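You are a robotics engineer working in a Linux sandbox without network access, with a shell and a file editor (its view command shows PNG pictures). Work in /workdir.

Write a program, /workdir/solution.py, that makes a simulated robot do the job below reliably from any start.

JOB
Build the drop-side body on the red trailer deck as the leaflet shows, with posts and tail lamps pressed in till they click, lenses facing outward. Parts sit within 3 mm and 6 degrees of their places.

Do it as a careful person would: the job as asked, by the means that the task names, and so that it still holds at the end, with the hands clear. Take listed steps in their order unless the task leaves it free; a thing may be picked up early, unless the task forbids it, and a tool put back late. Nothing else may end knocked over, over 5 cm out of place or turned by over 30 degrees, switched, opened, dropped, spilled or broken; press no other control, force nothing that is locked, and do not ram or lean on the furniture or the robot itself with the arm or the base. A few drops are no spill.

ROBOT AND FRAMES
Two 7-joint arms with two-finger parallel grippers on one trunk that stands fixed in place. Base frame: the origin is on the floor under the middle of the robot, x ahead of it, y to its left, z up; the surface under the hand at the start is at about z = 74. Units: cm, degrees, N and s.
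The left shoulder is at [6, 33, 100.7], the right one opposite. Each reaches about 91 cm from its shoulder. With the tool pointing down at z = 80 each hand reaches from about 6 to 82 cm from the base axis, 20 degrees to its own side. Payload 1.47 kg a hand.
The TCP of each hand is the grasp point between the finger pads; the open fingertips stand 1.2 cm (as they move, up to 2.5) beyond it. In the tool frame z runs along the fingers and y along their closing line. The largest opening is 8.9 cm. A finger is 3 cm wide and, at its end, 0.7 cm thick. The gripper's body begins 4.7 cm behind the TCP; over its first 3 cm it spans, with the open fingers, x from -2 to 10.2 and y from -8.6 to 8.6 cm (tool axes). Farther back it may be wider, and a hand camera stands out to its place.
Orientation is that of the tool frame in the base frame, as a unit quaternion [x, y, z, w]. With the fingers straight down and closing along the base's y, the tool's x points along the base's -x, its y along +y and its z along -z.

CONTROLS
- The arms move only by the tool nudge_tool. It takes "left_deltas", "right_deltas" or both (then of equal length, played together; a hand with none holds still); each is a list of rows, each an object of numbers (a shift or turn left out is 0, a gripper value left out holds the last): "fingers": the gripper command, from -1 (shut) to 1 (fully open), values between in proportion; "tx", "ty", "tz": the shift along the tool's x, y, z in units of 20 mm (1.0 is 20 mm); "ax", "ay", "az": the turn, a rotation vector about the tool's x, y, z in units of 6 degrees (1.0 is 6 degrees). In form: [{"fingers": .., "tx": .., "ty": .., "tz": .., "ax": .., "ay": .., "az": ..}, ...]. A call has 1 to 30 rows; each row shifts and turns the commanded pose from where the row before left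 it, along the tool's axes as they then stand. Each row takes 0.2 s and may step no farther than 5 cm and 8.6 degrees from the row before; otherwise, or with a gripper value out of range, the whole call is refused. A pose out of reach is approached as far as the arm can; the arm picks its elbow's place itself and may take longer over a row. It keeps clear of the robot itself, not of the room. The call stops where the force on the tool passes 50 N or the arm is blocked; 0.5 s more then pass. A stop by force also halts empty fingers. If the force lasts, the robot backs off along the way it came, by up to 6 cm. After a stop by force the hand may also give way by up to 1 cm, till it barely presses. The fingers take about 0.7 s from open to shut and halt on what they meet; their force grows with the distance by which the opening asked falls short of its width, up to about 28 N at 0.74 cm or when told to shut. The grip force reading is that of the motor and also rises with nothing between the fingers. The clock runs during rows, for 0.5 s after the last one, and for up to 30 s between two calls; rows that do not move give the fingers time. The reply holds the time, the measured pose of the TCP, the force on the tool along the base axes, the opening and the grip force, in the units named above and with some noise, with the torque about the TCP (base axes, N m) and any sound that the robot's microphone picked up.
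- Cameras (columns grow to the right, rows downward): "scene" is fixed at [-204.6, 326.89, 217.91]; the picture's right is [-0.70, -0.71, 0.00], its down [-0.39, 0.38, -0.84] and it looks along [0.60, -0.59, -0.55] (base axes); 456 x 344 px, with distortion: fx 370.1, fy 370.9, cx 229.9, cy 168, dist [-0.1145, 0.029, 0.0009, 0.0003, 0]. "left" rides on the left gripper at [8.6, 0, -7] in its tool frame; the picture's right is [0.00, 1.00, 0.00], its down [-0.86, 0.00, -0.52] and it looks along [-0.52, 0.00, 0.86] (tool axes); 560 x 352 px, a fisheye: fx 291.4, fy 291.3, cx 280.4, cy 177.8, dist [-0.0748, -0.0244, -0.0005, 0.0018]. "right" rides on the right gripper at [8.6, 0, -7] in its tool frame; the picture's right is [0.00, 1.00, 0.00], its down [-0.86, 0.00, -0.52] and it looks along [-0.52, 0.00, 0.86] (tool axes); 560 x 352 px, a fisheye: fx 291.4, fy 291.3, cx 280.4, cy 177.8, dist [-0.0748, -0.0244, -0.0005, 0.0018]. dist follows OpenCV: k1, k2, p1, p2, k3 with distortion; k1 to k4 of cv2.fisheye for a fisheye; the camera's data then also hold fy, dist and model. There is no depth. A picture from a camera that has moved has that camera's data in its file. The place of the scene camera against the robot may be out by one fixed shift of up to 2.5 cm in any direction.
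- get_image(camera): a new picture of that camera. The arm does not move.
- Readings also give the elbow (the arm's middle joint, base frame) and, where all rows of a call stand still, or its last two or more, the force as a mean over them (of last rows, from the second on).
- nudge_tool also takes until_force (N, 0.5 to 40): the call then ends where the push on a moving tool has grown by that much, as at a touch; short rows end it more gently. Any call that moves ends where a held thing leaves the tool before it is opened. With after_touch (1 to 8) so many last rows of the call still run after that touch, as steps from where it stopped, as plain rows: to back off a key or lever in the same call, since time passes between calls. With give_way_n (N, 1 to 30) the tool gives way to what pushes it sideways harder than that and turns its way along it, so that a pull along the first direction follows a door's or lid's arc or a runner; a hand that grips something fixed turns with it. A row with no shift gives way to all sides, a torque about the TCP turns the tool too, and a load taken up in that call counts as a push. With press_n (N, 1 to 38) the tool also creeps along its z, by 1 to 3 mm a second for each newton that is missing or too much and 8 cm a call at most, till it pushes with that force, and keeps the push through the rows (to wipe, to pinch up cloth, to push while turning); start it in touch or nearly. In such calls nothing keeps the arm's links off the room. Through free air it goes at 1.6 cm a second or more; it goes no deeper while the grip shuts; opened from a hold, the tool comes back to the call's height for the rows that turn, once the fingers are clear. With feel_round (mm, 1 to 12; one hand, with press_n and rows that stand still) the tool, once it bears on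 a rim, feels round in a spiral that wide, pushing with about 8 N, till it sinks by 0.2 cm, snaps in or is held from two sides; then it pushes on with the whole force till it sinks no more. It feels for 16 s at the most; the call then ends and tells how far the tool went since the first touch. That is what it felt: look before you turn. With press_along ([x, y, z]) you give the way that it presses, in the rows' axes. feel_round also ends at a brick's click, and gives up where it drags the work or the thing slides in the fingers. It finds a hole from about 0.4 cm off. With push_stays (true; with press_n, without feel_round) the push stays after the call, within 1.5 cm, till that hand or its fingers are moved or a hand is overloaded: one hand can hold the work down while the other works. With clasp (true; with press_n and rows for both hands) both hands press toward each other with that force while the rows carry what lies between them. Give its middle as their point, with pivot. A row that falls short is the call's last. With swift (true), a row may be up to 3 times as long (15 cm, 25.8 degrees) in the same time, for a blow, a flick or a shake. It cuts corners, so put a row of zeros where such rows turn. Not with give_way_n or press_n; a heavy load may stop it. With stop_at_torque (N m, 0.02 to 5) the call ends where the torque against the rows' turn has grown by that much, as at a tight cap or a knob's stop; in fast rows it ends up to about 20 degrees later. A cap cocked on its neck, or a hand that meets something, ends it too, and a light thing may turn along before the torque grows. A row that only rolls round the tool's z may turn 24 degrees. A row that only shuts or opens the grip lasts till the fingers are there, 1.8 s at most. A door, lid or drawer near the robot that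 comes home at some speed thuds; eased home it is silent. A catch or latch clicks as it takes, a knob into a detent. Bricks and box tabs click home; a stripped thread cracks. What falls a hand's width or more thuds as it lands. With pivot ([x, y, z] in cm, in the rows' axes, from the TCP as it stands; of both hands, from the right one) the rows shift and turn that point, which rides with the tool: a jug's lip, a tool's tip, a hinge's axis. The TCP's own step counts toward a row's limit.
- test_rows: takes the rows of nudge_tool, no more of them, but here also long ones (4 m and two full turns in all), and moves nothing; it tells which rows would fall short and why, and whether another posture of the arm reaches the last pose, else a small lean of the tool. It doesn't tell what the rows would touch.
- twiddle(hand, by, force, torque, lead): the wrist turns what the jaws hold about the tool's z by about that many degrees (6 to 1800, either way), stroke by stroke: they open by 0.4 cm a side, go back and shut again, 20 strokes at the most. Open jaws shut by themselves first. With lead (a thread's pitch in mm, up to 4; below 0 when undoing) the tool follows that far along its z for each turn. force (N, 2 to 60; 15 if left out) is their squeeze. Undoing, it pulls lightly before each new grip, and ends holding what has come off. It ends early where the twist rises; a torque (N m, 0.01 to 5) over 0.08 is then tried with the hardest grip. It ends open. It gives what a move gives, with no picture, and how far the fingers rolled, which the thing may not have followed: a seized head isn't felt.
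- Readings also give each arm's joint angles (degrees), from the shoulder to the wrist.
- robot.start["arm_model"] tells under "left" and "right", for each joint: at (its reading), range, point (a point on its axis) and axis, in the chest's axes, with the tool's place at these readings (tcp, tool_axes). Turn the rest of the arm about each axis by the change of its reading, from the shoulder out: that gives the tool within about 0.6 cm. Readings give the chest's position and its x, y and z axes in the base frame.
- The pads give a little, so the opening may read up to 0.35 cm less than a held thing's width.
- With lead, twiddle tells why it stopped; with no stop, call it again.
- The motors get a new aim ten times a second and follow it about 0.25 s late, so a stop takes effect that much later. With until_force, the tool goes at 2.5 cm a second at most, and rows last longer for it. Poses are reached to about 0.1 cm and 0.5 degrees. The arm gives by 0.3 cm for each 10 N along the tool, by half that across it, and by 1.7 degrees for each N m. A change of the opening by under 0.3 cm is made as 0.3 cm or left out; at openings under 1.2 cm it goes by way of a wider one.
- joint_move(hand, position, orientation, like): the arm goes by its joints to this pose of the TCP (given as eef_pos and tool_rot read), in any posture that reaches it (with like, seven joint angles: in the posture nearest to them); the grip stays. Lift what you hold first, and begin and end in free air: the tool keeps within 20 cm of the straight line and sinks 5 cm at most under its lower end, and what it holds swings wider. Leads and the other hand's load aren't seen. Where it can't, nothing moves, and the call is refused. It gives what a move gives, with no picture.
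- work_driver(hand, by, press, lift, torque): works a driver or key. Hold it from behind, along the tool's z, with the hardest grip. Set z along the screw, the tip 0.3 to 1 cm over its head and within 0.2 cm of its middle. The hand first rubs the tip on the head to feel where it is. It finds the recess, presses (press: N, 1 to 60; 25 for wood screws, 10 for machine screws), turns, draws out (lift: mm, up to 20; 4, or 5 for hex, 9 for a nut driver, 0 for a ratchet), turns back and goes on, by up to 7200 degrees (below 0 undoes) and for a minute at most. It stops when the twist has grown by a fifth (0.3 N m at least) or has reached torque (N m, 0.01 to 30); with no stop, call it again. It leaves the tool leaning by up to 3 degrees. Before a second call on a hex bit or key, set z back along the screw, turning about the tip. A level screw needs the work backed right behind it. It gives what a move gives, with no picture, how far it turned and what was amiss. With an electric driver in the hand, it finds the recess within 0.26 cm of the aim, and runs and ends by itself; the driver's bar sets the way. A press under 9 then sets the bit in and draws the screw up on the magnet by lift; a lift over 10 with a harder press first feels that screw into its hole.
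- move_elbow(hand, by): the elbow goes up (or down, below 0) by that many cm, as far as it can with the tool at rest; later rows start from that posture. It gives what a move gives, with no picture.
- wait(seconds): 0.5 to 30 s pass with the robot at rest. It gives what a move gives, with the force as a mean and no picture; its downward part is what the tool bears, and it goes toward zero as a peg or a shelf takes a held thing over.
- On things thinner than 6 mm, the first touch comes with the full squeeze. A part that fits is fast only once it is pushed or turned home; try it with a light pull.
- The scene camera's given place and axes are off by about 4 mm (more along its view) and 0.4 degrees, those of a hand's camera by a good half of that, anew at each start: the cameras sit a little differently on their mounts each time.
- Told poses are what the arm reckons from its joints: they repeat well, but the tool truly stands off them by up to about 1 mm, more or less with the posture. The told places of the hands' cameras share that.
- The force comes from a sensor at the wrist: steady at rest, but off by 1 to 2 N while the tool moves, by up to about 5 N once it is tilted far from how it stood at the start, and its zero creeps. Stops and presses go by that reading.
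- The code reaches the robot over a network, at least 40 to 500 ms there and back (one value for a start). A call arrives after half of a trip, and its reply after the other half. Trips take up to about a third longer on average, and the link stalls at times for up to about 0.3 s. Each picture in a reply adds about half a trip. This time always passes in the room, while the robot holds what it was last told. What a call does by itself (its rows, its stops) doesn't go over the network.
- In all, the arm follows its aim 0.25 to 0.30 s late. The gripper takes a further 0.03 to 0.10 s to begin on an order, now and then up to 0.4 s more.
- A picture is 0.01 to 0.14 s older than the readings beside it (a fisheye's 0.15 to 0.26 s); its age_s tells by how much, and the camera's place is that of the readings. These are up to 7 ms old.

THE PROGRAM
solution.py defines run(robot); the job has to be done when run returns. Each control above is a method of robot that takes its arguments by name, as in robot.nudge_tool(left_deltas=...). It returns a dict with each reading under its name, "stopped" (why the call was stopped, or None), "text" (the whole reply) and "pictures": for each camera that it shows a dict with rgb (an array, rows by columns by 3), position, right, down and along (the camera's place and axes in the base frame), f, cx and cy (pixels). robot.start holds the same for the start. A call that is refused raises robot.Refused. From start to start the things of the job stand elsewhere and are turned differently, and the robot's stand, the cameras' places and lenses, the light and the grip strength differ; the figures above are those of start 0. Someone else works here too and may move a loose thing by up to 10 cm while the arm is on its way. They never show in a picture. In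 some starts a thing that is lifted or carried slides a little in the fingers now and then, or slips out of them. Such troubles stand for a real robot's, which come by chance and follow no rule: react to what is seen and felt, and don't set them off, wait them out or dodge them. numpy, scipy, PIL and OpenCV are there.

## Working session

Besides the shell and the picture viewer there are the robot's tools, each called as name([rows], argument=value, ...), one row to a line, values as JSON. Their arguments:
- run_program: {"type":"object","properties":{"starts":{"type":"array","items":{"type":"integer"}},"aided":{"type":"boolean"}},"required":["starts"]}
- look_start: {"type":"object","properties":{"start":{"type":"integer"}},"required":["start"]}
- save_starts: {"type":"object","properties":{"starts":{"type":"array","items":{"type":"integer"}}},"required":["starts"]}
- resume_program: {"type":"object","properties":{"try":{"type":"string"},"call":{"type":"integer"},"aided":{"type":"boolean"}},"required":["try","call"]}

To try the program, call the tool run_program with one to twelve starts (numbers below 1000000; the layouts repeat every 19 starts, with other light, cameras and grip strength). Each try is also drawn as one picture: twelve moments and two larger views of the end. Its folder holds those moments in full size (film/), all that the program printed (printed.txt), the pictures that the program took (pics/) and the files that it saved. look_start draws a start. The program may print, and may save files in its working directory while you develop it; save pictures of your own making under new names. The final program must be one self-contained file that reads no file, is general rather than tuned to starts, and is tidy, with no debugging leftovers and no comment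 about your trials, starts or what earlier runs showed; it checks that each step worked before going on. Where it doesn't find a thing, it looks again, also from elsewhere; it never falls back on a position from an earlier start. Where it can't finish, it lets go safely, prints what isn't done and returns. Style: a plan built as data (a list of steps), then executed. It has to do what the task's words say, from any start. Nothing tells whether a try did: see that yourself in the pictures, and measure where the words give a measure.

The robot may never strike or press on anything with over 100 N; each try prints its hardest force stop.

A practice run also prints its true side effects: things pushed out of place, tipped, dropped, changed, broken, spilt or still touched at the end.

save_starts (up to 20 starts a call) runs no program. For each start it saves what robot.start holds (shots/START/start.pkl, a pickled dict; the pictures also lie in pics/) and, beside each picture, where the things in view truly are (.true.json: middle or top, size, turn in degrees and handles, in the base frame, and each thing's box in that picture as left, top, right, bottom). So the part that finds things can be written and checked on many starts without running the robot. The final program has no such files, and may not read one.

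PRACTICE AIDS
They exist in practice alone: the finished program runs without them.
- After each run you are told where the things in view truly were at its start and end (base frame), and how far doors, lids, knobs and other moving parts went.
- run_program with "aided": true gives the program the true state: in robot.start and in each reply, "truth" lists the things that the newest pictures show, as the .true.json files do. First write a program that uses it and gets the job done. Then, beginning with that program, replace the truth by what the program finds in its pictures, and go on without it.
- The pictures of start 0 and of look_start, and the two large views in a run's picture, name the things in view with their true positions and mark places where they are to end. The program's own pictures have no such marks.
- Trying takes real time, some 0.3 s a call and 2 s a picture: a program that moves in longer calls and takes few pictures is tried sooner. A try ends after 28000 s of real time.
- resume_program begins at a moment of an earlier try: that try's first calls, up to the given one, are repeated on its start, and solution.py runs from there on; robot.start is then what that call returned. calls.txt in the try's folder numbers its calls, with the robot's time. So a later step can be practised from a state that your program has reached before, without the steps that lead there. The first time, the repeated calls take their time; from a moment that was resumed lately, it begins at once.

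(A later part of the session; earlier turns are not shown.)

```bash
cd /workdir; cat src/60_routes.py; cat dev/trace.py; cat dev/resume.txt
```

```text
# ---------------------------------------------------------------- the way of a part to its seat

PASS_COST, REST_COST, DRAG_COST = 20.0, 25.0, 5.0
HARD, DEAREST = 25.0, 200.0
MIDDLE = np.array([46.0, 0.0])


@dataclass(eq=False)
class Move:
    """One act of one arm: "take", "offer", "rest", "drag", "sweep" or "seat", with the part at the given pose."""
    act: str
    arm: Arm
    grip: Grip
    place: np.ndarray
    seat: np.ndarray = None


def hover(tool):
    """The pose from which a hand looks before it goes in."""
    return shift(-2, 0, 3) @ tool @ shift(z=-5)


def threshold(tool):
    """The pose from which a hand goes straight in."""
    return tool @ shift(z=-3)


def strains(arm, tools, lift=3.0):
    """How hard it is for the arm to come to each of these poses and to rise from it."""
    tools = np.array(tools).reshape(-1, 4, 4)
    costs, downward = np.full(len(tools), np.inf), tools[:, 2, 2] < 0.1
    tools = tools[downward]
    stages = np.stack([tools, hover(tools), shift(z=lift) @ tools])
    camera_low = np.maximum(0, -tools[:, 2, 0])
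    costs[downward] = arm.kinematics.solve(stages)[1].reshape(3, -1).max(axis=0) + 6 * camera_low
    return costs


def has_room(grip, place, room):
    """Whether a hand can come to this grip on a part at this place."""
    tool = place @ grip.tool
    hand = hand_body(grip.opening)
    return not any(body.touches(room) for body in (grip.body.at(place), hand.at(threshold(tool)), hand.at(hover(tool))))


class Router:
    """Searches for the cheapest moves that bring a part to one of the seats.

    A part goes there in one hand if it can; else it is passed to the other hand or laid down and taken anew.
    """

    def __init__(self, bench, part, seats, shunned=()):
        self.bench, self.part, self.seats, self.shunned = bench, part, seats, shunned
        self.grips, self.room = part.kind.grips, bench.room(without=[part])
        self.verdicts = {}

    def route(self):
        """The cost and the moves; no moves if there is no way."""
        queue, order, reached = [], itertools.count(), set()

        def extend(route, cost, options):
            for extra, moves in options:
                if cost + extra < DEAREST:
                    heapq.heappush(queue, (cost + extra, next(order), route, moves))

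        arm = self.part.parent
        if isinstance(arm, Arm):
            extend([], 0.0, self.onward(arm, arm.grip, 15 * len(self.shunned)))
        else:
            extend([], 0.0, self.takes(self.part.T, self.shunned))
        while queue:
            cost, _, route, moves = heapq.heappop(queue)
            first, last = moves[0], moves[-1]
            state = (last.arm, last.grip.hold) if last.act == "take" else id(last.place)
            if state in reached or not self.is_free(last):
                continue
            if first.place is None:
                extend(route, cost, self.meetings(*moves))
            elif last.act == "seat":
                return cost, route + moves
            else:
                reached.add(state)
                extend(route + moves, cost, self.onward(last.arm, last.grip) if last.act == "take" else self.takes(last.place))
        return np.inf, []

    def is_free(self, move):
        if move not in self.verdicts:
            self.verdicts[move] = has_room(move.grip, move.place, self.room)
        return self.verdicts[move]

    def takes(self, place, shunned=()):
        return [(strain + grip.cost + 15 * shunned.count(grip), [Move("take", arm, grip, place)]) for arm in self.bench.arms
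                for grip, strain in zip(self.grips, strains(arm, [place @ grip.tool for grip in self.grips]))]

    @cached_property
    def seatings(self):
        """For each arm and hold: the ways to seat the part, with their costs."""
        seatings = defaultdict(list)
        for arm, seat in itertools.product(self.bench.arms, self.seats):
            place = self.bench.deck.T @ seat
            tools = place @ np.array([grip.tool for grip in self.grips])
            lean = np.degrees(np.arccos(np.clip(-tools[:, 2, 2], -1, 1)))
            for grip, cost in zip(self.grips, strains(arm, tools, self.part.kind.entry + 2) + (lean / 12) ** 2):
                if cost < DEAREST:
                    seatings[arm, grip.hold].append((cost, Move("seat", arm, grip, place, seat)))
        return seatings

    def best_seating(self, arm, grip):
        """The cheapest way to seat the part from this grip: a list of one or none."""
        options = sorted(self.seatings[arm, grip.hold], key=lambda option: option[0])
        return list(itertools.islice((option for option in options if self.is_free(option[1])), 1))

    def onward(self, arm, grip, doubt=0.0):
        """What can follow once this arm holds the part by this grip.  Doubt makes passing it on dearer."""
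        options = [(cost, [move]) for cost, move in self.best_seating(arm, grip)]
        options += [(PASS_COST + doubt + cost + other.cost, [Move("offer", arm, grip, None), Move("take", arm.partner, other, None), move])
                    for other in self.grips if np.linalg.norm((grip.tool - other.tool)[:3] @ (0, 0, -WRIST, 1)) > 22
                    for cost, move in self.best_seating(arm.partner, other)]
        rests = [Move("rest", arm, twin, place) for twin in self.grips if twin.hold == grip.hold for place in self.rest_places]
        return options + [(REST_COST + strain, [move])
                          for move, strain in zip(rests, strains(arm, [move.place @ move.grip.tool for move in rests]))]

    def meetings(self, offer, take, seating):
        """These moves at the best place where both hands can hold the part, with the cost: a list of one or none."""
        if not (has_room_beside(offer.grip, take.grip) and has_room_beside(take.grip, offer.grip)):
            return []
        left, right = (carry(move.grip.tool, (0, 0, -WRIST)) for move in sorted((offer, take), key=lambda move: move.arm.hand))
        middle, across = (offer.grip.tool[:3, 3] + take.grip.tool[:3, 3]) / 2, unit(left - right)
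        ahead = unit(np.cross(across, (left + right) / 2 - middle + offer.grip.tool[:3, 0]))
        upright = inverse(pose(middle, np.c_[ahead, across, np.cross(ahead, across)]))
        places = np.array([shift(x, 0, z) @ turn(y=-roll) @ upright
                           for x in (42, 50, 58) for z in (86, 92, 98, 104) for roll in (0, 25, 50)])
        costs = sum(strains(move.arm, places @ move.grip.tool) for move in (offer, take)) / 2 + 0.2 * (places[:, 2, 3] - 86)
        both = Body.join([self.part.kind.shape.body] + [offer.grip.body, take.grip.body])
        for i in np.argsort(costs):
            if costs[i] < DEAREST and not both.at(places[i]).touches(self.room, 3.0):
                return [(costs[i], [replace(offer, place=places[i]), replace(take, place=places[i]), seating])]
        return []

    @cached_property
    def rest_places(self):
        """Poses in which the part could be laid down on free spots of the table or of the deck's planks."""
        kind, deck = self.part.kind, self.bench.deck.T
        spots = [np.array([x, y, TABLE_Z]) for x in range(36, 67, 5) for y in range(-30, 31, 5)]
        spots += [carry(deck, (x, 0, 0)) for x in (-8, 0, 8)]
        ring = np.array([(r * np.cos(a), r * np.sin(a), z) for r in np.arange(0, kind.shape.radius + 3.5, 1.0)
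                         for a in spaced(np.pi, 0.25) for z in (0.5, 3.0)])
        free = (spot for spot in sorted(spots, key=lambda spot: np.linalg.norm(spot[:2] - MIDDLE))
                if not self.room.solids.meet(spot + ring, 0.3))
        return [shift(*spot[:2]) @ turn(z=yaw) @ rest for spot in itertools.islice(free, 2)
                for rest, period in kind.lying(spot[2] + 0.04) for yaw in range(0, period, 30)]


def has_room_beside(grip, other):
    """Whether a hand can come to one grip of a part while the other hand has the other grip."""
    hand = hand_body(grip.opening)
    return not any(body.touches(other.body) for body in (grip.body, hand.at(threshold(grip.tool)), hand.at(grip.tool @ shift(z=-7))))


def drag_corner(by):
    """A holder is pulled aside first and then nearer, and pushed back the other way round."""
    return by * ((1, 0, 0) if by[0] > 0 else (0, 1, 0))


def drags(bench, holder, shifts):
    """For each of these shifts by which a hand can drag the holder: the move."""
    around, nearby = bench.room(without=bench.family(holder)), bench.room(without=[holder])
    body, grips = bench.shape_of(holder).body, holder.kind.grips
    takes = [(strain + grip.cost, Move("drag", arm, grip, holder.T)) for arm in bench.arms
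             for grip, strain in zip(grips, strains(arm, [holder.T @ grip.tool for grip in grips])) if strain < DEAREST]
    takes = [move for _, move in sorted(takes, key=lambda option: option[0]) if has_room(move.grip, move.place, nearby)]
    for by in shifts:
        corner = drag_corner(by)
        way = (by, (by + corner) / 2, corner, corner / 2)
        if not any(body.at(moved(holder.T, stage + 0.7 * UP)).touches(around, 0.4) for stage in way):
            ends = (replace(take, place=moved(take.place, by)) for take in takes)
            yield from itertools.islice((move for move in ends if has_room(move.grip, move.place, around)
                                         and strains(move.arm, move.place @ move.grip.tool)[0] < DEAREST), 1)


def open_ground(part, room):
    """The shifts that take a loose part away from what hems it in, best first."""
    points = carry(part.T, part.kind.shape.body.points) + 0.4 * UP
    solids = room.solids.subset(room.solids.gaps(part.centre[None])[:, 0] < part.kind.shape.radius + 16)
    tightest, worths = min(0.0, solids.gaps(points).min()) - 0.1, []
    for length, bearing in itertools.product((3, 5, 8), range(0, 360, 15)):
        by = carry(turn(z=bearing), (length, 0, 0))
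        if not any(solids.meet(points + share * by, tightest) for share in (0.15, 0.3, 0.5, 0.75, 1)):
            centre = part.centre + by + 0.4 * UP
            floor = centre[2] - solids.cast(centre, -UP[None])[0][0]
            higher = solids.subset(solids.bounds()[1][:, 2] > floor + 0.5)
            landed = points + by + (floor - points[:, 2].min()) * UP
            clearance = min(higher.gaps(landed + rise * UP).min(initial=6.0) for rise in (0, 2, 4))
            remote = max(0.0, np.linalg.norm(centre[:2] - MIDDLE) - 15)
            worths.append((clearance - 0.2 * length - 0.2 * remote, by))
    return [by for _, by in sorted(worths, key=lambda option: -option[0])]


def plan_sweep(bench, part):
    """A move that pulls a part for which there is no grip into the open, with the shut fingers pressed on it."""
    shape, room = part.kind.shape, bench.room(without=[part])
    tops = carry(part.T, shape.face_points)[shape.face_normals @ part.T[2, :3] > 0.4]
    tops = tops[np.argsort(-tops[:, 2])]
    tops = tops[np.unique(np.rint((tops - part.centre)[:, :2] / (0.6 + shape.radius / 5)), axis=0, return_index=True)[1]]
    tips = [tip for top in tops for yaw in range(0, 180, 30) for tip in
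            pinches(inverse(part.T) @ pose(top) @ turn(z=yaw), 0.0, -0.2, (0, -25, 25, -45, 45),
                    cost=3 * np.linalg.norm((top - part.centre)[:2]), play=0.0)]
    options = [(strain + tip.cost, Move("sweep", arm, tip, part.T)) for arm in bench.arms
               for tip, strain in zip(tips, strains(arm, [part.T @ tip.tool for tip in tips])) if strain < DEAREST]
    moves = (move for _, move in sorted(options, key=lambda option: option[0]) if has_room(move.grip, move.place, room))
    for by, move in itertools.product(open_ground(part, room)[:12], itertools.islice(moves, 12)):
        end = moved(part.T, by)
        if (all(has_room(move.grip, between(part.T, end, share), room) for share in (0.5, 1))
                and strains(move.arm, end @ move.grip.tool)[0] < DEAREST):
            return [replace(move, place=end)]
    return []


def plan_moves(bench, part, seats, shunned=()):
    """The next moves for a part: its route to a seat or, where that is hard, a drag of the comb that eases it."""
    cost, moves = Router(bench, part, seats, shunned).route()
    comb = bench.comb
    if cost > HARD if part.parent is comb else not moves and not isinstance(part.parent, Arm):
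        shifts = sorted((np.array([x, y, 0.0]) for x in range(0, -13, -2) for y in range(-12, 13, 2)), key=np.linalg.norm)
        home = comb.T
        for drag in drags(bench, comb, shifts[1:]):
            toll = DRAG_COST + 4 * distance(home, drag.place)
            if cost - toll < (HARD / 3 if part.parent is comb else DEAREST):
                break
            comb.put(drag.place, None)
            eased = Router(bench, part, seats, shunned).route()[0] + toll
            comb.put(home, None)
            cost, moves = min((cost, moves), (eased, [drag]), key=lambda option: option[0])
    return moves


import pickle, time, traceback, os
np.set_printoptions(precision=2,suppress=True,linewidth=190)
LOG=open('log.txt','w',buffering=1); T0=time.time(); COUNT={'call':0,'pic':0}; CTX={}
def log(*a): print(*a,file=LOG)
def f2(v): return '['+' '.join('%.2f'%x for x in v)+']'
def wrap(cls,name,before=None,after=None):
    raw=cls.__dict__[name] if isinstance(cls,type) else globals()[name]; old=raw.__func__ if isinstance(raw,staticmethod) else raw
    def new(*a,**k):
        c=before(*a,**k) if before else None
        r=old(*a,**k)
        if after: after(r,c,*a,**k)
        return r
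    if isinstance(cls,type): setattr(cls,name,staticmethod(new) if isinstance(raw,staticmethod) else new)
    else: globals()[name]=new
def _call(self,control,**arguments):
    COUNT['call']+=1
    try: reply=control(**arguments)
    except self.robot.Refused as e: log('   REFUSED',self.hand,str(e)[:200]); raise
    CTX['reply']=reply
    try: _oldcall(self,lambda **k:reply)
    except Trouble: state(self,'DROP',self.T); raise
_oldcall=Arm._call; Arm._call=_call
def brief(t): return (t or '').replace('the force on the tool changed by as much as was asked; the commanded pose now lies on the row\'s line, as far along as the tool got','UF').replace(' hand)',')').replace('the commanded pose','cp')[:230]
def state(a,tag,goal):
    r=CTX.get('reply',{}); log('   #%d t%.0f'%(COUNT['call'],r.get('clock',0)),a.hand[0],tag,f2(a.T[:3,3]),'e',f2(a.T[:3,3]-goal[:3,3]),'%.1f'%angle_between(a.T,goal),'F',np.round(a.force,0),'w%.2f'%a.opening,brief(a.stopped),r.get('heard') or '')
wrap(Arm,'slide',lambda a,*t,**k:a.aim,lambda r,c,a,*t,**k:state(a,'slide'+''.join(' %s%s'%(n[0],v) for n,v in k.items() if n in('until_force','press_n')),t[-1] if t else c))
wrap(Arm,'swing',None,lambda r,c,a,t:state(a,'swing' if r else 'SWINGFAIL',t))
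wrap(Arm,'set_fingers',None,lambda r,c,a,o:state(a,'fing%.1f'%o,a.aim))
def _look(r,c,a):
    COUNT['call']+=1; COUNT['pic']+=1; r.name='%03d'%COUNT['pic']; d=dict(r.__dict__); d['image']=r.image.astype(np.float16); b=CTX.get('bench')
    if b: d['things']=[(t.kind.name,t.T,type(t.parent).__name__) for t in b.things if not t.lost]; d['truth']=CTX.get('truth'); d['grip']=a.grip and a.grip.tool; d['partner']=(a.partner.T,a.partner.opening)
    pickle.dump(d,open('v_%s.pkl'%r.name,'wb')); log('   #%d look'%COUNT['call'],a.hand[0],r.name)
wrap(Arm,'look',None,_look)
class Spy:
    def __init__(s,r): s.r=r
    def __getattr__(s,k): return getattr(s.r,k)
    def get_image(s,**k):
        r=s.r.get_image(**k); CTX['truth']=r.get('truth'); return r
wrap(Scout,'refit',None,lambda f,c,s,view,thing,freedom,pivot,*a,**k:None if k or len(a)>1 else log('  fit',thing.kind.name,f2(six_of(inverse(thing.T@pivot)@f.T@pivot)),'%.2f %.0f'%(f.support,f.amount)))
wrap(None,'search',None,lambda f,c,cm,shape,rests,colours,*a,**k:log('  search',' '.join('%.2f'%x.merit for x in f[:3]),np.round(carry(f[0].T,shape.centre),1)) if f and not a else None)
wrap(Scout,'confirm_load',lambda s,v,a:a.load.T@a.grip.tool,lambda r,c,s,v,a:log('  fit load',f2(six_of(inverse(c)@a.load.T@a.grip.tool)),'0.00 0'))
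wrap(Scout,'misfit',None,lambda r,c,*a:log('  misfit %.2f %.1f'%r))
wrap(Scout,'find_again',lambda s,t:log('  FIND AGAIN',t.kind.name))
def _snap(tag):
    b=CTX['bench']; idx={id(t):i for i,t in enumerate(b.things)}
    pickle.dump(dict(things=[(t.kind.name,t.local,t.parent.hand if isinstance(t.parent,Arm) else idx.get(id(t.parent)),None if t.seat is None else [(i,j) for i,st in enumerate(PLAN) for j,s in enumerate(st.seats) if s is t.seat][0]) for t in b.things],clutter=b.clutter,
        arms=[(a.mount,a.aim,a.balance,None if a.grip is None else a.load.kind.grips.index(a.grip),a.told_mount) for a in b.arms],start=CTX['start'],dragged=CTX['builder'].dragged,extra=[(t.lost,t.socket and (idx[id(t.socket[0])],t.socket[1])) for t in b.things]),open('s_%04d.pkl'%COUNT['call'],'wb'))
for _n in('take','offer','rest','drag','sweep','seat'):
    wrap(Builder,_n,(lambda n:lambda s,p,m:log('%s %s %s lean %.0f at %s real %.0f'%(n.upper(),p.kind.name,m.arm.hand,np.degrees(np.arccos(np.clip(-(m.place@m.grip.tool)[2,2],-1,1))),f2(m.place[:3,3]),time.time()-T0)))(_n))
wrap(Builder,'next_moves',lambda s,*a:(_snap(''),log('== resume at',COUNT['call'])))
wrap(Scout,'find_again',lambda s,*a:(_snap(''),log('== resume at',COUNT['call'])))
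wrap(Builder,'insert',None,lambda r,c,arm,goal,*a:log('  inserted',r,f2(arm.T[:3,3]-goal[:3,3])))
_oldinit=Trouble.__init__
def _tinit(self,*a): log('  TROUBLE',*a); _oldinit(self,*a)
Trouble.__init__=_tinit
def _init(r,c,s,robot):
    CTX['bench']=s.bench; CTX['builder']=s
wrap(Builder,'__init__',None,_init)
KINDS={k.name:k for k in (DECK,COMB,POST_BLOCK,BOW_RACK,POLE_REST,LEAFLET,TOOLBOX,LAMP,EXTINGUISHER,LAMP_BLOCK,POST,BOW,POLE,SIDE_PANEL,TAILGATE,HEADBOARD)}
_run=run
def run(robot):
    if 'arm_model' in robot.start and robot.start['clock']<0.01:
        CTX['start']={k:({h:{q:(x[::64,::64] if q=='rgb' else x) for q,x in p.items()} for h,p in v.items()} if k=='pictures' else v) for k,v in robot.start.items()}
    else:
        d=pickle.load(open(open('/workdir/dev/resume.txt').read().strip(),'rb')); CTX['start']=d['start']; now=robot.start; real=robot
        class Rb:
            start=d['start']
            def __getattr__(s,k): return getattr(real,k)
        robot=Rb()
        def restore(self,views):
            b=self.bench; b.clutter=d['clutter']; b.things=[Thing(KINDS[n],l) for n,l,_,_ in d['things']]; b.deck=b.things[0]; CTX['builder'].dragged=d['dragged']
            for t,(_,_,p,seat) in zip(b.things,d['things']):
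                t.parent=None if p is None else b.arms[HANDS.index(p)] if isinstance(p,str) else b.things[p]; t.seat=None if seat is None else PLAN[seat[0]].seats[seat[1]]
                if isinstance(p,str): t.parent.load=t
            for t,(lost,so) in zip(b.things,d['extra']): t.lost=lost; t.socket=so and (b.things[so[0]],so[1])
            for a,(m,aim,bal,g,tm) in zip(b.arms,d['arms']):
                a.read(now); a.mount,a.aim,a.balance,a.told_mount=m,aim,bal,tm; a.grip=None if g is None else a.load.kind.grips[g]
            COUNT['call']=int(open('/workdir/dev/resume.txt').read().strip()[-8:-4])
        Scout.survey=restore
    try: _run(Spy(robot))
    except Exception: log(traceback.format_exc()); print(traceback.format_exc()[-600:])
    import resource; log('END real %.0f cpu %.0f mem %d'%(time.time()-T0,time.process_time(),resource.getrusage(resource.RUSAGE_SELF).ru_maxrss/1024))

if os.path.exists('/workdir/dev/drop.txt'):
    import random
    DROP=eval(open('/workdir/dev/drop.txt').read()); RND=random.Random()
    def _let_fall(arm,why):
        log('FORCED DROP',arm.load.kind.name,why,f2(arm.load.centre)); arm.load.fallen=getattr(arm.load,'fallen',0)+1
        arm._play([{'fingers':float(min(1,2*(arm.opening+1.0)/WIDE_OPEN-1))},{'tz':0.}]); part=arm.load; arm.load=arm.grip=None; part.lose(); raise Trouble('forced drop')
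    _swing=Arm.swing
    def swing(arm,target):
        part=arm.load
        if part is not None and not getattr(part,'fallen',0) and RND.random()<DROP.get(part.kind.name,0):
            q=arm.kinematics.solve(target)[0][0]; s=RND.random()*1.15-.15
            if s>0: _swing(arm,arm.kinematics.forward((arm.joints+s*(q-arm.joints))[None])[0][0])
            _let_fall(arm,'swing %.2f'%s)
        return _swing(arm,target)
    Arm.swing=swing
    _take=Builder.take
    def take(s,part,move):
        _take(s,part,move)
        if not getattr(part,'fallen',0) and part.socket and RND.random()<DROP.get(part.kind.name,0)*.3: _let_fall(move.arm,'lift')
    Builder.take=take
    _carry=Builder.carry_out
    def carry_out(s,step):
        while True:
            try: return _carry(s,step)
            except Impasse as e:
                log('GIVE UP',e); s.stand_back()
                loose=[t for t in s.bench.things if t.kind is step.kind and t.seat is None]; t=max(loose,key=lambda t:(t.lost,t.parent is None))
                if t.lost: t.put(shift(0,300,0),None)
                t.seat=s.open_seats(step)[0]
                for o in s.bench.things: o.lost=False
    Builder.carry_out=carry_out
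def _found(r,c,s,t):
    s.pilot; tr=[x for x in CTX.get('truth') or [] if t.kind.name.split()[-1] in x['name']]
    x=min(tr,key=lambda x:np.linalg.norm(x['centre']-t.centre)) if tr else None
    log('  FOUND',f2(t.centre),'up',f2(t.T[2,:3]),type(t.parent).__name__,'truth',x and (f2(x['centre']-t.centre),x['tilt']))
wrap(Scout,'find_again',None,_found)
if os.path.exists('/workdir/dev/limit.txt'):
    LEFT=[int(open('/workdir/dev/limit.txt').read())]
    def _count(r,c,*a):
        LEFT[0]-=1
        if LEFT[0]<=0: raise Impasse('dev limit')
    wrap(Builder,'fit_part',None,_count)
def _tru(t):
    tr=[x for x in CTX.get('truth') or [] if t.kind.name.split()[-1] in x['name']]
    x=min(tr,key=lambda x:np.linalg.norm(x['centre']-t.centre)) if tr else None
    return '' if x is None else 'truth-belief %s'%f2((x['centre']-t.centre)@t.T[:3,:3])
wrap(Scout,'confirm_from_side',lambda s,a:(a.load,a.load.T,a.load.centre),lambda r,c,s,a:log('  SIDE',f2((c[0].centre-c[2])@c[1][:3,:3]),'%.1f'%angle_between(c[1],c[0].T),_tru(c[0])))
/workdir/runs/023_start30/s_0346.pkl
```

```bash
cd /workdir; cat src/65_scout.py
```

```text
# ---------------------------------------------------------------- looking

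FROM_ABOVE = ((0, 31), (90, 25), (-90, 25), (-150, 10))  # bearings from the shoulder's side, and leans
RESTING = (0.5, 0.5, 0.03, 0.05, 0.05, 3.0)
ASLANT = ((0, 5), (80, 10))
SURE, LIKELY, FAINT = 0.3, 0.19, 0.04  # merits of a sighting


def gaze(arm, point, span, bearing, lean):
    """The tool's pose from which its camera looks at the point from so far away."""
    tool = turn(z=bearing) @ turn(y=lean) @ DOWN
    camera = tool @ arm.mount
    return moved(tool, np.asarray(point) - span * camera[:3, 2] - camera[:3, 3])


def level(T, rests):
    """The pose nearest to T in which the thing lies exactly as in one of these rests."""
    rest = min((rest for rest, _ in rests), key=lambda rest: np.linalg.norm(rest[2] - T[2]))
    return pose((T[0, 3], T[1, 3], rest[2, 3]), (turn(z=heading(T @ inverse(rest))) @ rest)[:3, :3])


def square(centre, half):
    return centre[:2] + [(-half, -half), (half, half)]


class Scout:
    """Keeps the bench true to what the cameras show."""

    def __init__(self, bench, pilot):
        self.bench, self.pilot = bench, pilot

    def glance(self, arm, tool):
        """A view from this pose, in which the hand's load counts as part of the fingers."""
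        if arm.partner.load is None:
            self.pilot.park(arm.partner)
        if arm.load is None and arm.opening < WIDE_OPEN - 0.5:
            self.pilot.travel(arm, tool)
            arm.set_fingers(WIDE_OPEN)
        self.pilot.travel(arm, tool)
        view = arm.look()
        if arm.load is not None:
            view.fingers = Solids.join([view.fingers, arm.load.kind.shape.solids.at(arm.load.T)])
        return view

    def look_around(self, arm, point, span, angles=FROM_ABOVE):
        """Views of a point from several sides, each from as near as the hand can get."""
        inward = (arm.kinematics.shoulder - point) * (1, 1, 0)
        body, views = Body.join([arm.body, hand_body(WIDE_OPEN)]), []
        for bearing, lean in angles:
            bearing += np.degrees(np.arctan2(inward[1], inward[0]))
            tools = [gaze(arm, point + pull * unit(inward) + (0, aside, 0), span + back, bearing, lean) for pull, aside, back in
                     sorted(itertools.product(range(0, 31, 3), (0, 6, 12), (0, 5, 10, 16)), key=sum)]
            room = self.bench.room(without=[arm.load])
            free = (tool for tool, strain in zip(tools, arm.kinematics.solve(tools)[1])
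                    if strain < 15 and not body.at(tool).touches(room, 4.0))
            with suppress(Trouble):
                views += [self.glance(arm, tool) for tool in itertools.islice(free, 1)]
        return views

    def side_view(self, arm, part, leans=(31, 10)):
        """A view across a long part, which shows both of its ends."""
        inward = arm.kinematics.shoulder - part.centre
        bearing = (heading(part.T) - np.degrees(np.arctan2(inward[1], inward[0]))) % 180 - 90
        for lean in leans:
            for view in self.look_around(arm, part.centre, 25, [(bearing, lean)]):
                return view
        raise Trouble("there is no view of the %s" % part.kind.name)

    def flank_view(self, arm, part):
        """A slanting view of either flank of a long part that the other hand holds."""
        options = sorted(itertools.product((0, 5, 11), (0, -20, 20, -40, 40), (-20, -5, -35), (90, -90)),
                         key=lambda option: option[0] + abs(option[1]) / 5 + abs(option[2] + 20) / 5)
        tools = [gaze(arm, part.centre, 25 + back, heading(part.T) + side + askew, lean) for back, askew, lean, side in options]
        room, body = self.pilot.room_for(arm), hand_body(WIDE_OPEN)
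        free = (tool for tool, strain in zip(tools, arm.kinematics.solve(tools)[1])
                if strain < 15 and not body.at(tool).touches(room, 3.0))
        for tool in itertools.islice(free, 4):
            with suppress(Trouble):
                return self.glance(arm, tool)
        raise Trouble("there is no view of the %s" % part.kind.name)

    def overview(self, span=44):
        """Views that cover the whole work area."""
        views = []
        for arm in self.bench.arms:
            for x, y, lean in ((66, 36, 22), (58, 8, 31)):
                with suppress(Trouble):
                    views.append(self.glance(arm, gaze(arm, (x, y * arm.side, TABLE_Z), span, 180, lean)))
        return views

    def locate(self, sightings, shape, views, area, sure, likely):
        """The best sighting's pose, or None.  Unless it is sure, it gets closer looks, which join the views."""
        doubted = []
        for fit in sightings(views, area) if views else []:
            centre = carry(fit.T, shape.centre)
            if fit.merit > sure:
                return fit.T
            if fit.merit > FAINT and len(doubted) < 3 and all(np.linalg.norm(centre - place) > 5 for place in doubted):
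                doubted.append(centre)
                views += self.look_around(self.scout_for(centre), centre, 23, ASLANT)
                closer = sightings(best_views(views, centre, 4), square(centre, 8 + 1.5 * shape.radius))
                fit = max([replace(fit, merit=0.8 * fit.merit)] + closer, key=lambda fit: fit.merit)
                if fit.merit > likely:
                    return fit.T
        return None

    def discover(self, kind, views):
        """Adds a thing of this kind to the bench; the list of views grows if it takes more looks."""
        def sightings(views, area):
            return search(ColourMap(views, self.bench.solids(), area), shape, rests, kind.colours)

        shape = Shape.group([(kind.shape, np.eye(4))] + [(part.shape, T) for part, T in kind.load])
        for rests, span in ((kind.lying(TABLE_Z)[:1], 38), (kind.lying(TABLE_Z), 50), (kind.lying(TABLE_Z), None)):
            T = self.locate(sightings, shape, views, WORK_AREA, SURE, LIKELY)
            if T is not None:
                return self.bench.add(kind, level(T, rests))
            views += self.overview(span) if span else []
        raise Impasse("the %s is nowhere to be seen" % kind.name)

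    def survey(self, views):
        """Finds the deck, calibrates the cameras on it, and then finds everything else."""
        bench = self.bench
        views += self.overview()
        deck = bench.deck = self.discover(DECK, views)
        close = [view for arm in bench.arms[::-1] for view in self.look_around(arm, deck.T[:3, 3], 29)]
        others = Solids.join([TABLE, DECK.shape.solids.subset(slice(3)).at(deck.T)])
        front = max((deck.T @ side for side in BOTH_SIDES),
                    key=lambda T: verify(LEDGES, T, (0.3, 0.3, 0.03, 0.1, 0.1, 0.5), views + close, others, (5, 3, 2)).support)
        T, mounts = calibrate(front, close)
        deck.put(T, None)
        for viewer in views + bench.arms:
            viewer.mount = mounts.get(viewer.hand, viewer.mount)
        views += close
        for kind in (COMB, POST_BLOCK, BOW_RACK, POLE_REST):
            self.discover(kind, views)
        bench.add(LEAFLET, find_leaflet(views, bench.solids()).T)
        bench.clutter = find_clutter(views, bench.solids())
        for kind in (TOOLBOX, LAMP, LAMP, EXTINGUISHER, LAMP_BLOCK):
            self.discover(kind, views)
        bench.clutter = find_clutter(views, bench.solids())

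    def scout_for(self, point):
        """The arm that is to look at a point: the one that is busy anyway, else the nearer one."""
        return min(self.bench.arms, key=lambda arm: (arm.load is None, np.linalg.norm(arm.kinematics.shoulder - point)))

    def find_again(self, thing):
        """Searches for a thing that has been moved or dropped: first nearby, then all over the table."""
        def sightings(views, area):
            return search(ColourMap(views, known, area), shape, rests, kind.colours, tumbled=kind.entry > 0)

        bench, kind, shape = self.bench, thing.kind, self.bench.shape_of(thing)
        known = bench.scenery(without=bench.family(thing) + [arm.load for arm in bench.arms])
        centre = np.r_[thing.centre[:2], TABLE_Z + 2]
        views = self.look_around(self.scout_for(centre), centre, 32, FROM_ABOVE[:3])
        if thing.socket:
            holder, local = thing.socket
            fit = verify(shape, holder.T @ local, (0.3, 0.3, 0.3, 2, 2, 3), views, known, (5, 3, 2))
            if fit.merit > LIKELY and fit.good(0.6):
                return thing.put(fit.T, holder)
        rests = [rest for height in (bench.floors(centre) if kind.entry else [TABLE_Z]) for rest in kind.lying(height)]
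        for area, span, likely in ((square(centre, 16 + shape.radius), 44, SURE), (WORK_AREA, 36, SURE), (WORK_AREA, None, LIKELY)):
            T = self.locate(sightings, shape, views, area, np.inf if kind.entry else SURE, likely)
            if T is not None:
                if distance(T, thing.T) < 0.5:
                    thing.clarity *= 0.7
                flat = level(T, rests)
                leans = kind.entry and (distance(flat, T) > 0.4 or angle_between(flat, T) > 3)
                return self.note_place(thing, T if leans else flat, views)
            views += self.overview(span) if span else []
        raise Impasse("the %s is nowhere to be seen" % kind.name)

    def note_place(self, thing, T, views):
        """Puts a thing where it was found.  A panel that stands is looked at from the side."""
        if thing.kind.marks:
            T = max((T, T @ UPSIDE_DOWN), key=lambda T: T[:3, 2] @ thing.T[:3, 2])
        thing.put(T, None)
        views = best_views(views, thing.centre, 4)
        if thing.kind.marks and abs(T[2, 1]) < 0.7:
            with suppress(Trouble):
                views.append(self.side_view(self.scout_for(thing.centre), thing, (-15, 0)))
        self.turn_upright(thing, views)

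    def turn_upright(self, thing, views):
        """A loose panel's outline does not tell its top from its foot; its markings do."""
        if thing.kind.marks and uprightness(thing.kind, thing.T, [self.sight(view, thing) for view in views]) < -0.02:
            thing.put(thing.T @ UPSIDE_DOWN, thing.parent)

    def sight(self, view, thing):
        """A view with all that it shows besides this thing and what that bears."""
        partner = next(arm for arm in self.bench.arms if arm.hand != view.hand)
        return view, Solids.join([self.bench.solids(without=self.bench.family(thing)), view.fingers, partner.solids])

    def refit(self, view, thing, freedom, pivot, reaches=(6, 3, 2), offset=np.eye(4)):
        """The fit, in one view, of a thing with all that it bears."""
        guess = thing.T @ pivot @ offset @ inverse(pivot)
        return fit_shape(self.bench.shape_of(thing), guess, freedom, [self.sight(view, thing)], reaches, pivot)

    def is_there(self, view, part, fit, support):
        """Whether the view shows both the edges and the colours of a part where a fit has it."""
        return fit.good(support) and colour_agreement(part.kind.shape, fit.T, [self.sight(view, part)])[0] > 0.5

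    def confirm(self, view, thing, point):
        """Corrects the pose of a thing on the table around a point of it.  If it is gone, calls the move off."""
        fit = self.refit(view, thing, RESTING, inverse(thing.T) @ pose(point), (12, 6, 3, 2))
        if thing.kind.entry:
            known = Solids.join([self.bench.solids(without=[thing]), view.fingers])
            rest = shift(*-thing.T[:2, 3]) @ thing.T
            rivals = search(ColourMap([view], known, square(point, 5)), thing.kind.shape, [(rest, 360)], thing.kind.colours, 4)
            fit = max([fit] + [rival for rival in rivals if rival.support > fit.support + 0.03 and rival.good()], key=lambda fit: fit.support)
        if not fit.good(thing.clarity):
            thing.lose()
            raise Trouble("the %s was not where it had been" % thing.kind.name)
        before, points = thing.T, thing.kind.shape.face_points
        thing.put(thing.kind.twin_near(fit.T, before), thing.parent)
        self.turn_upright(thing, [view])
        if np.linalg.norm(carry(thing.T, points) - carry(before, points), axis=1).max() > 1.0:
            raise Trouble("the %s lies otherwise than it seemed" % thing.kind.name)

    def confirm_part(self, view, part):
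        """The same for a part wherever it is: loose, in a holder, on the deck or in the other hand."""
        if part.parent is None:
            return self.confirm(view, part, part.centre)
        if isinstance(part.parent, Thing):
            self.confirm(view, part.parent, part.centre)
        elif not self.refit(view, part, (0.3, 0.15, 0.05, 0.5, 0.5, 2), pose(part.kind.shape.centre)).good(0.5):
            self.confirm_load(view, part.parent)
        freedom = (0.02 if part.kind is POLE else 0.3, 0.15, 0.05, 0.5, 0.5, 2)
        fit = self.refit(view, part, freedom, pose(part.kind.shape.centre))
        if fit.good(0.4):
            part.put(fit.T, part.parent)
        elif isinstance(part.parent, Thing):
            part.lose()
            raise Trouble("the %s was not in its place" % part.kind.name)

    def confirm_load(self, view, arm):
        """Corrects the pose of a part that has slid between the fingers, as it does by its weight; True if it may have."""
        part, grip = arm.load, arm.grip
        slopes = {10 * round(np.degrees(np.arctan2(-T[2, 0], -T[2, 2])) / 10) for T in (arm.T, arm.took_at)}
        fits = [self.refit(view, part, (0.06, 0.02, 0.25, 0.2, 1.5, 0.2), grip.tool @ turn(y=slope), offset=shift(z=drop))
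                for slope in slopes for drop in (0, 0.35, 0.7, 1.1)]
        if not any(fit.good(0.5) for fit in fits):
            wide = (self.refit(view, part, (0.4, 0.05, 0.4, 0.5, 4, 0.5), grip.tool, (9, 5, 3, 2), shift(x, 0, z) @ turn(y=angle))
                    for x, z in ((0, 0), (-0.8, 0.6), (0.8, 0.6)) for angle in range(-35, 36, 7))
            fits += [fit for fit in wide if self.is_there(view, part, fit, 0.55)]
        slips = [(fit, six_of(inverse(part.T @ grip.tool) @ fit.T @ grip.tool)) for fit in fits if fit.good(0.4)]
        if not slips:
            return True
        _, slip = max(slips, key=lambda option: option[0].support - 0.3 * np.linalg.norm(option[1][:3]))
        slid = np.linalg.norm(slip[:3]) > 0.25 or abs(slip[4]) > 2.5
        part.put(part.T @ grip.tool @ twist(slip if slid else 0.3 * slip) @ inverse(grip.tool), arm)
        return slid

    def confirm_from_side(self, arm):
        """A hand sees a long part in it only edge on.  The free hand's view tells how it hangs over the deck."""
        part, deck = arm.load, self.bench.deck
        with suppress(Trouble):
            view = self.flank_view(arm.partner, part)
            seen = self.refit(view, deck, (0.3, 0.3, 0.2, 0.2, 0.2, 1), inverse(deck.T) @ pose(part.centre))
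            view.tool = deck.T @ inverse(seen.T) @ view.tool
            fit = self.refit(view, part, (0.5, 0.05, 0.5, 0.5, 4, 0.5), arm.grip.tool, (12, 8, 5, 3, 2))
            if seen.good() and self.is_there(view, part, fit, 0.5):
                part.put(fit.T, arm)
        self.pilot.park(arm.partner)
        if part.lost:
            raise Trouble("the %s slipped out of the fingers" % part.kind.name)

    def misfit(self, view, part):
        """How far a part is off the pose that it should have, in cm and degrees.  Corrects that pose."""
        self.confirm(view, part.parent or part, part.centre)
        should, pivot = part.T, pose(part.kind.shape.centre)
        if part.kind is POLE:
            fit = self.refit(view, part, (0.8, 0.3, 0.1, 1.5, 1.5, 2), pivot, (10, 6, 3, 2))
        else:
            fit = self.refit(view, part, (0.1, 0.25, 0.2, 1.5, 1.5, 2), pivot)
        if not self.is_there(view, part, fit, 0.35):
            part.lose()
            raise Trouble("the %s is not in its place" % part.kind.name)
        part.put(fit.T, part.parent)
        off = (inverse(should @ pivot) @ fit.T @ pivot)[:3, 3]
        return np.linalg.norm(off * (1, 0.3, 0.3) if part.kind is POLE else off), angle_between(fit.T, should)
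```

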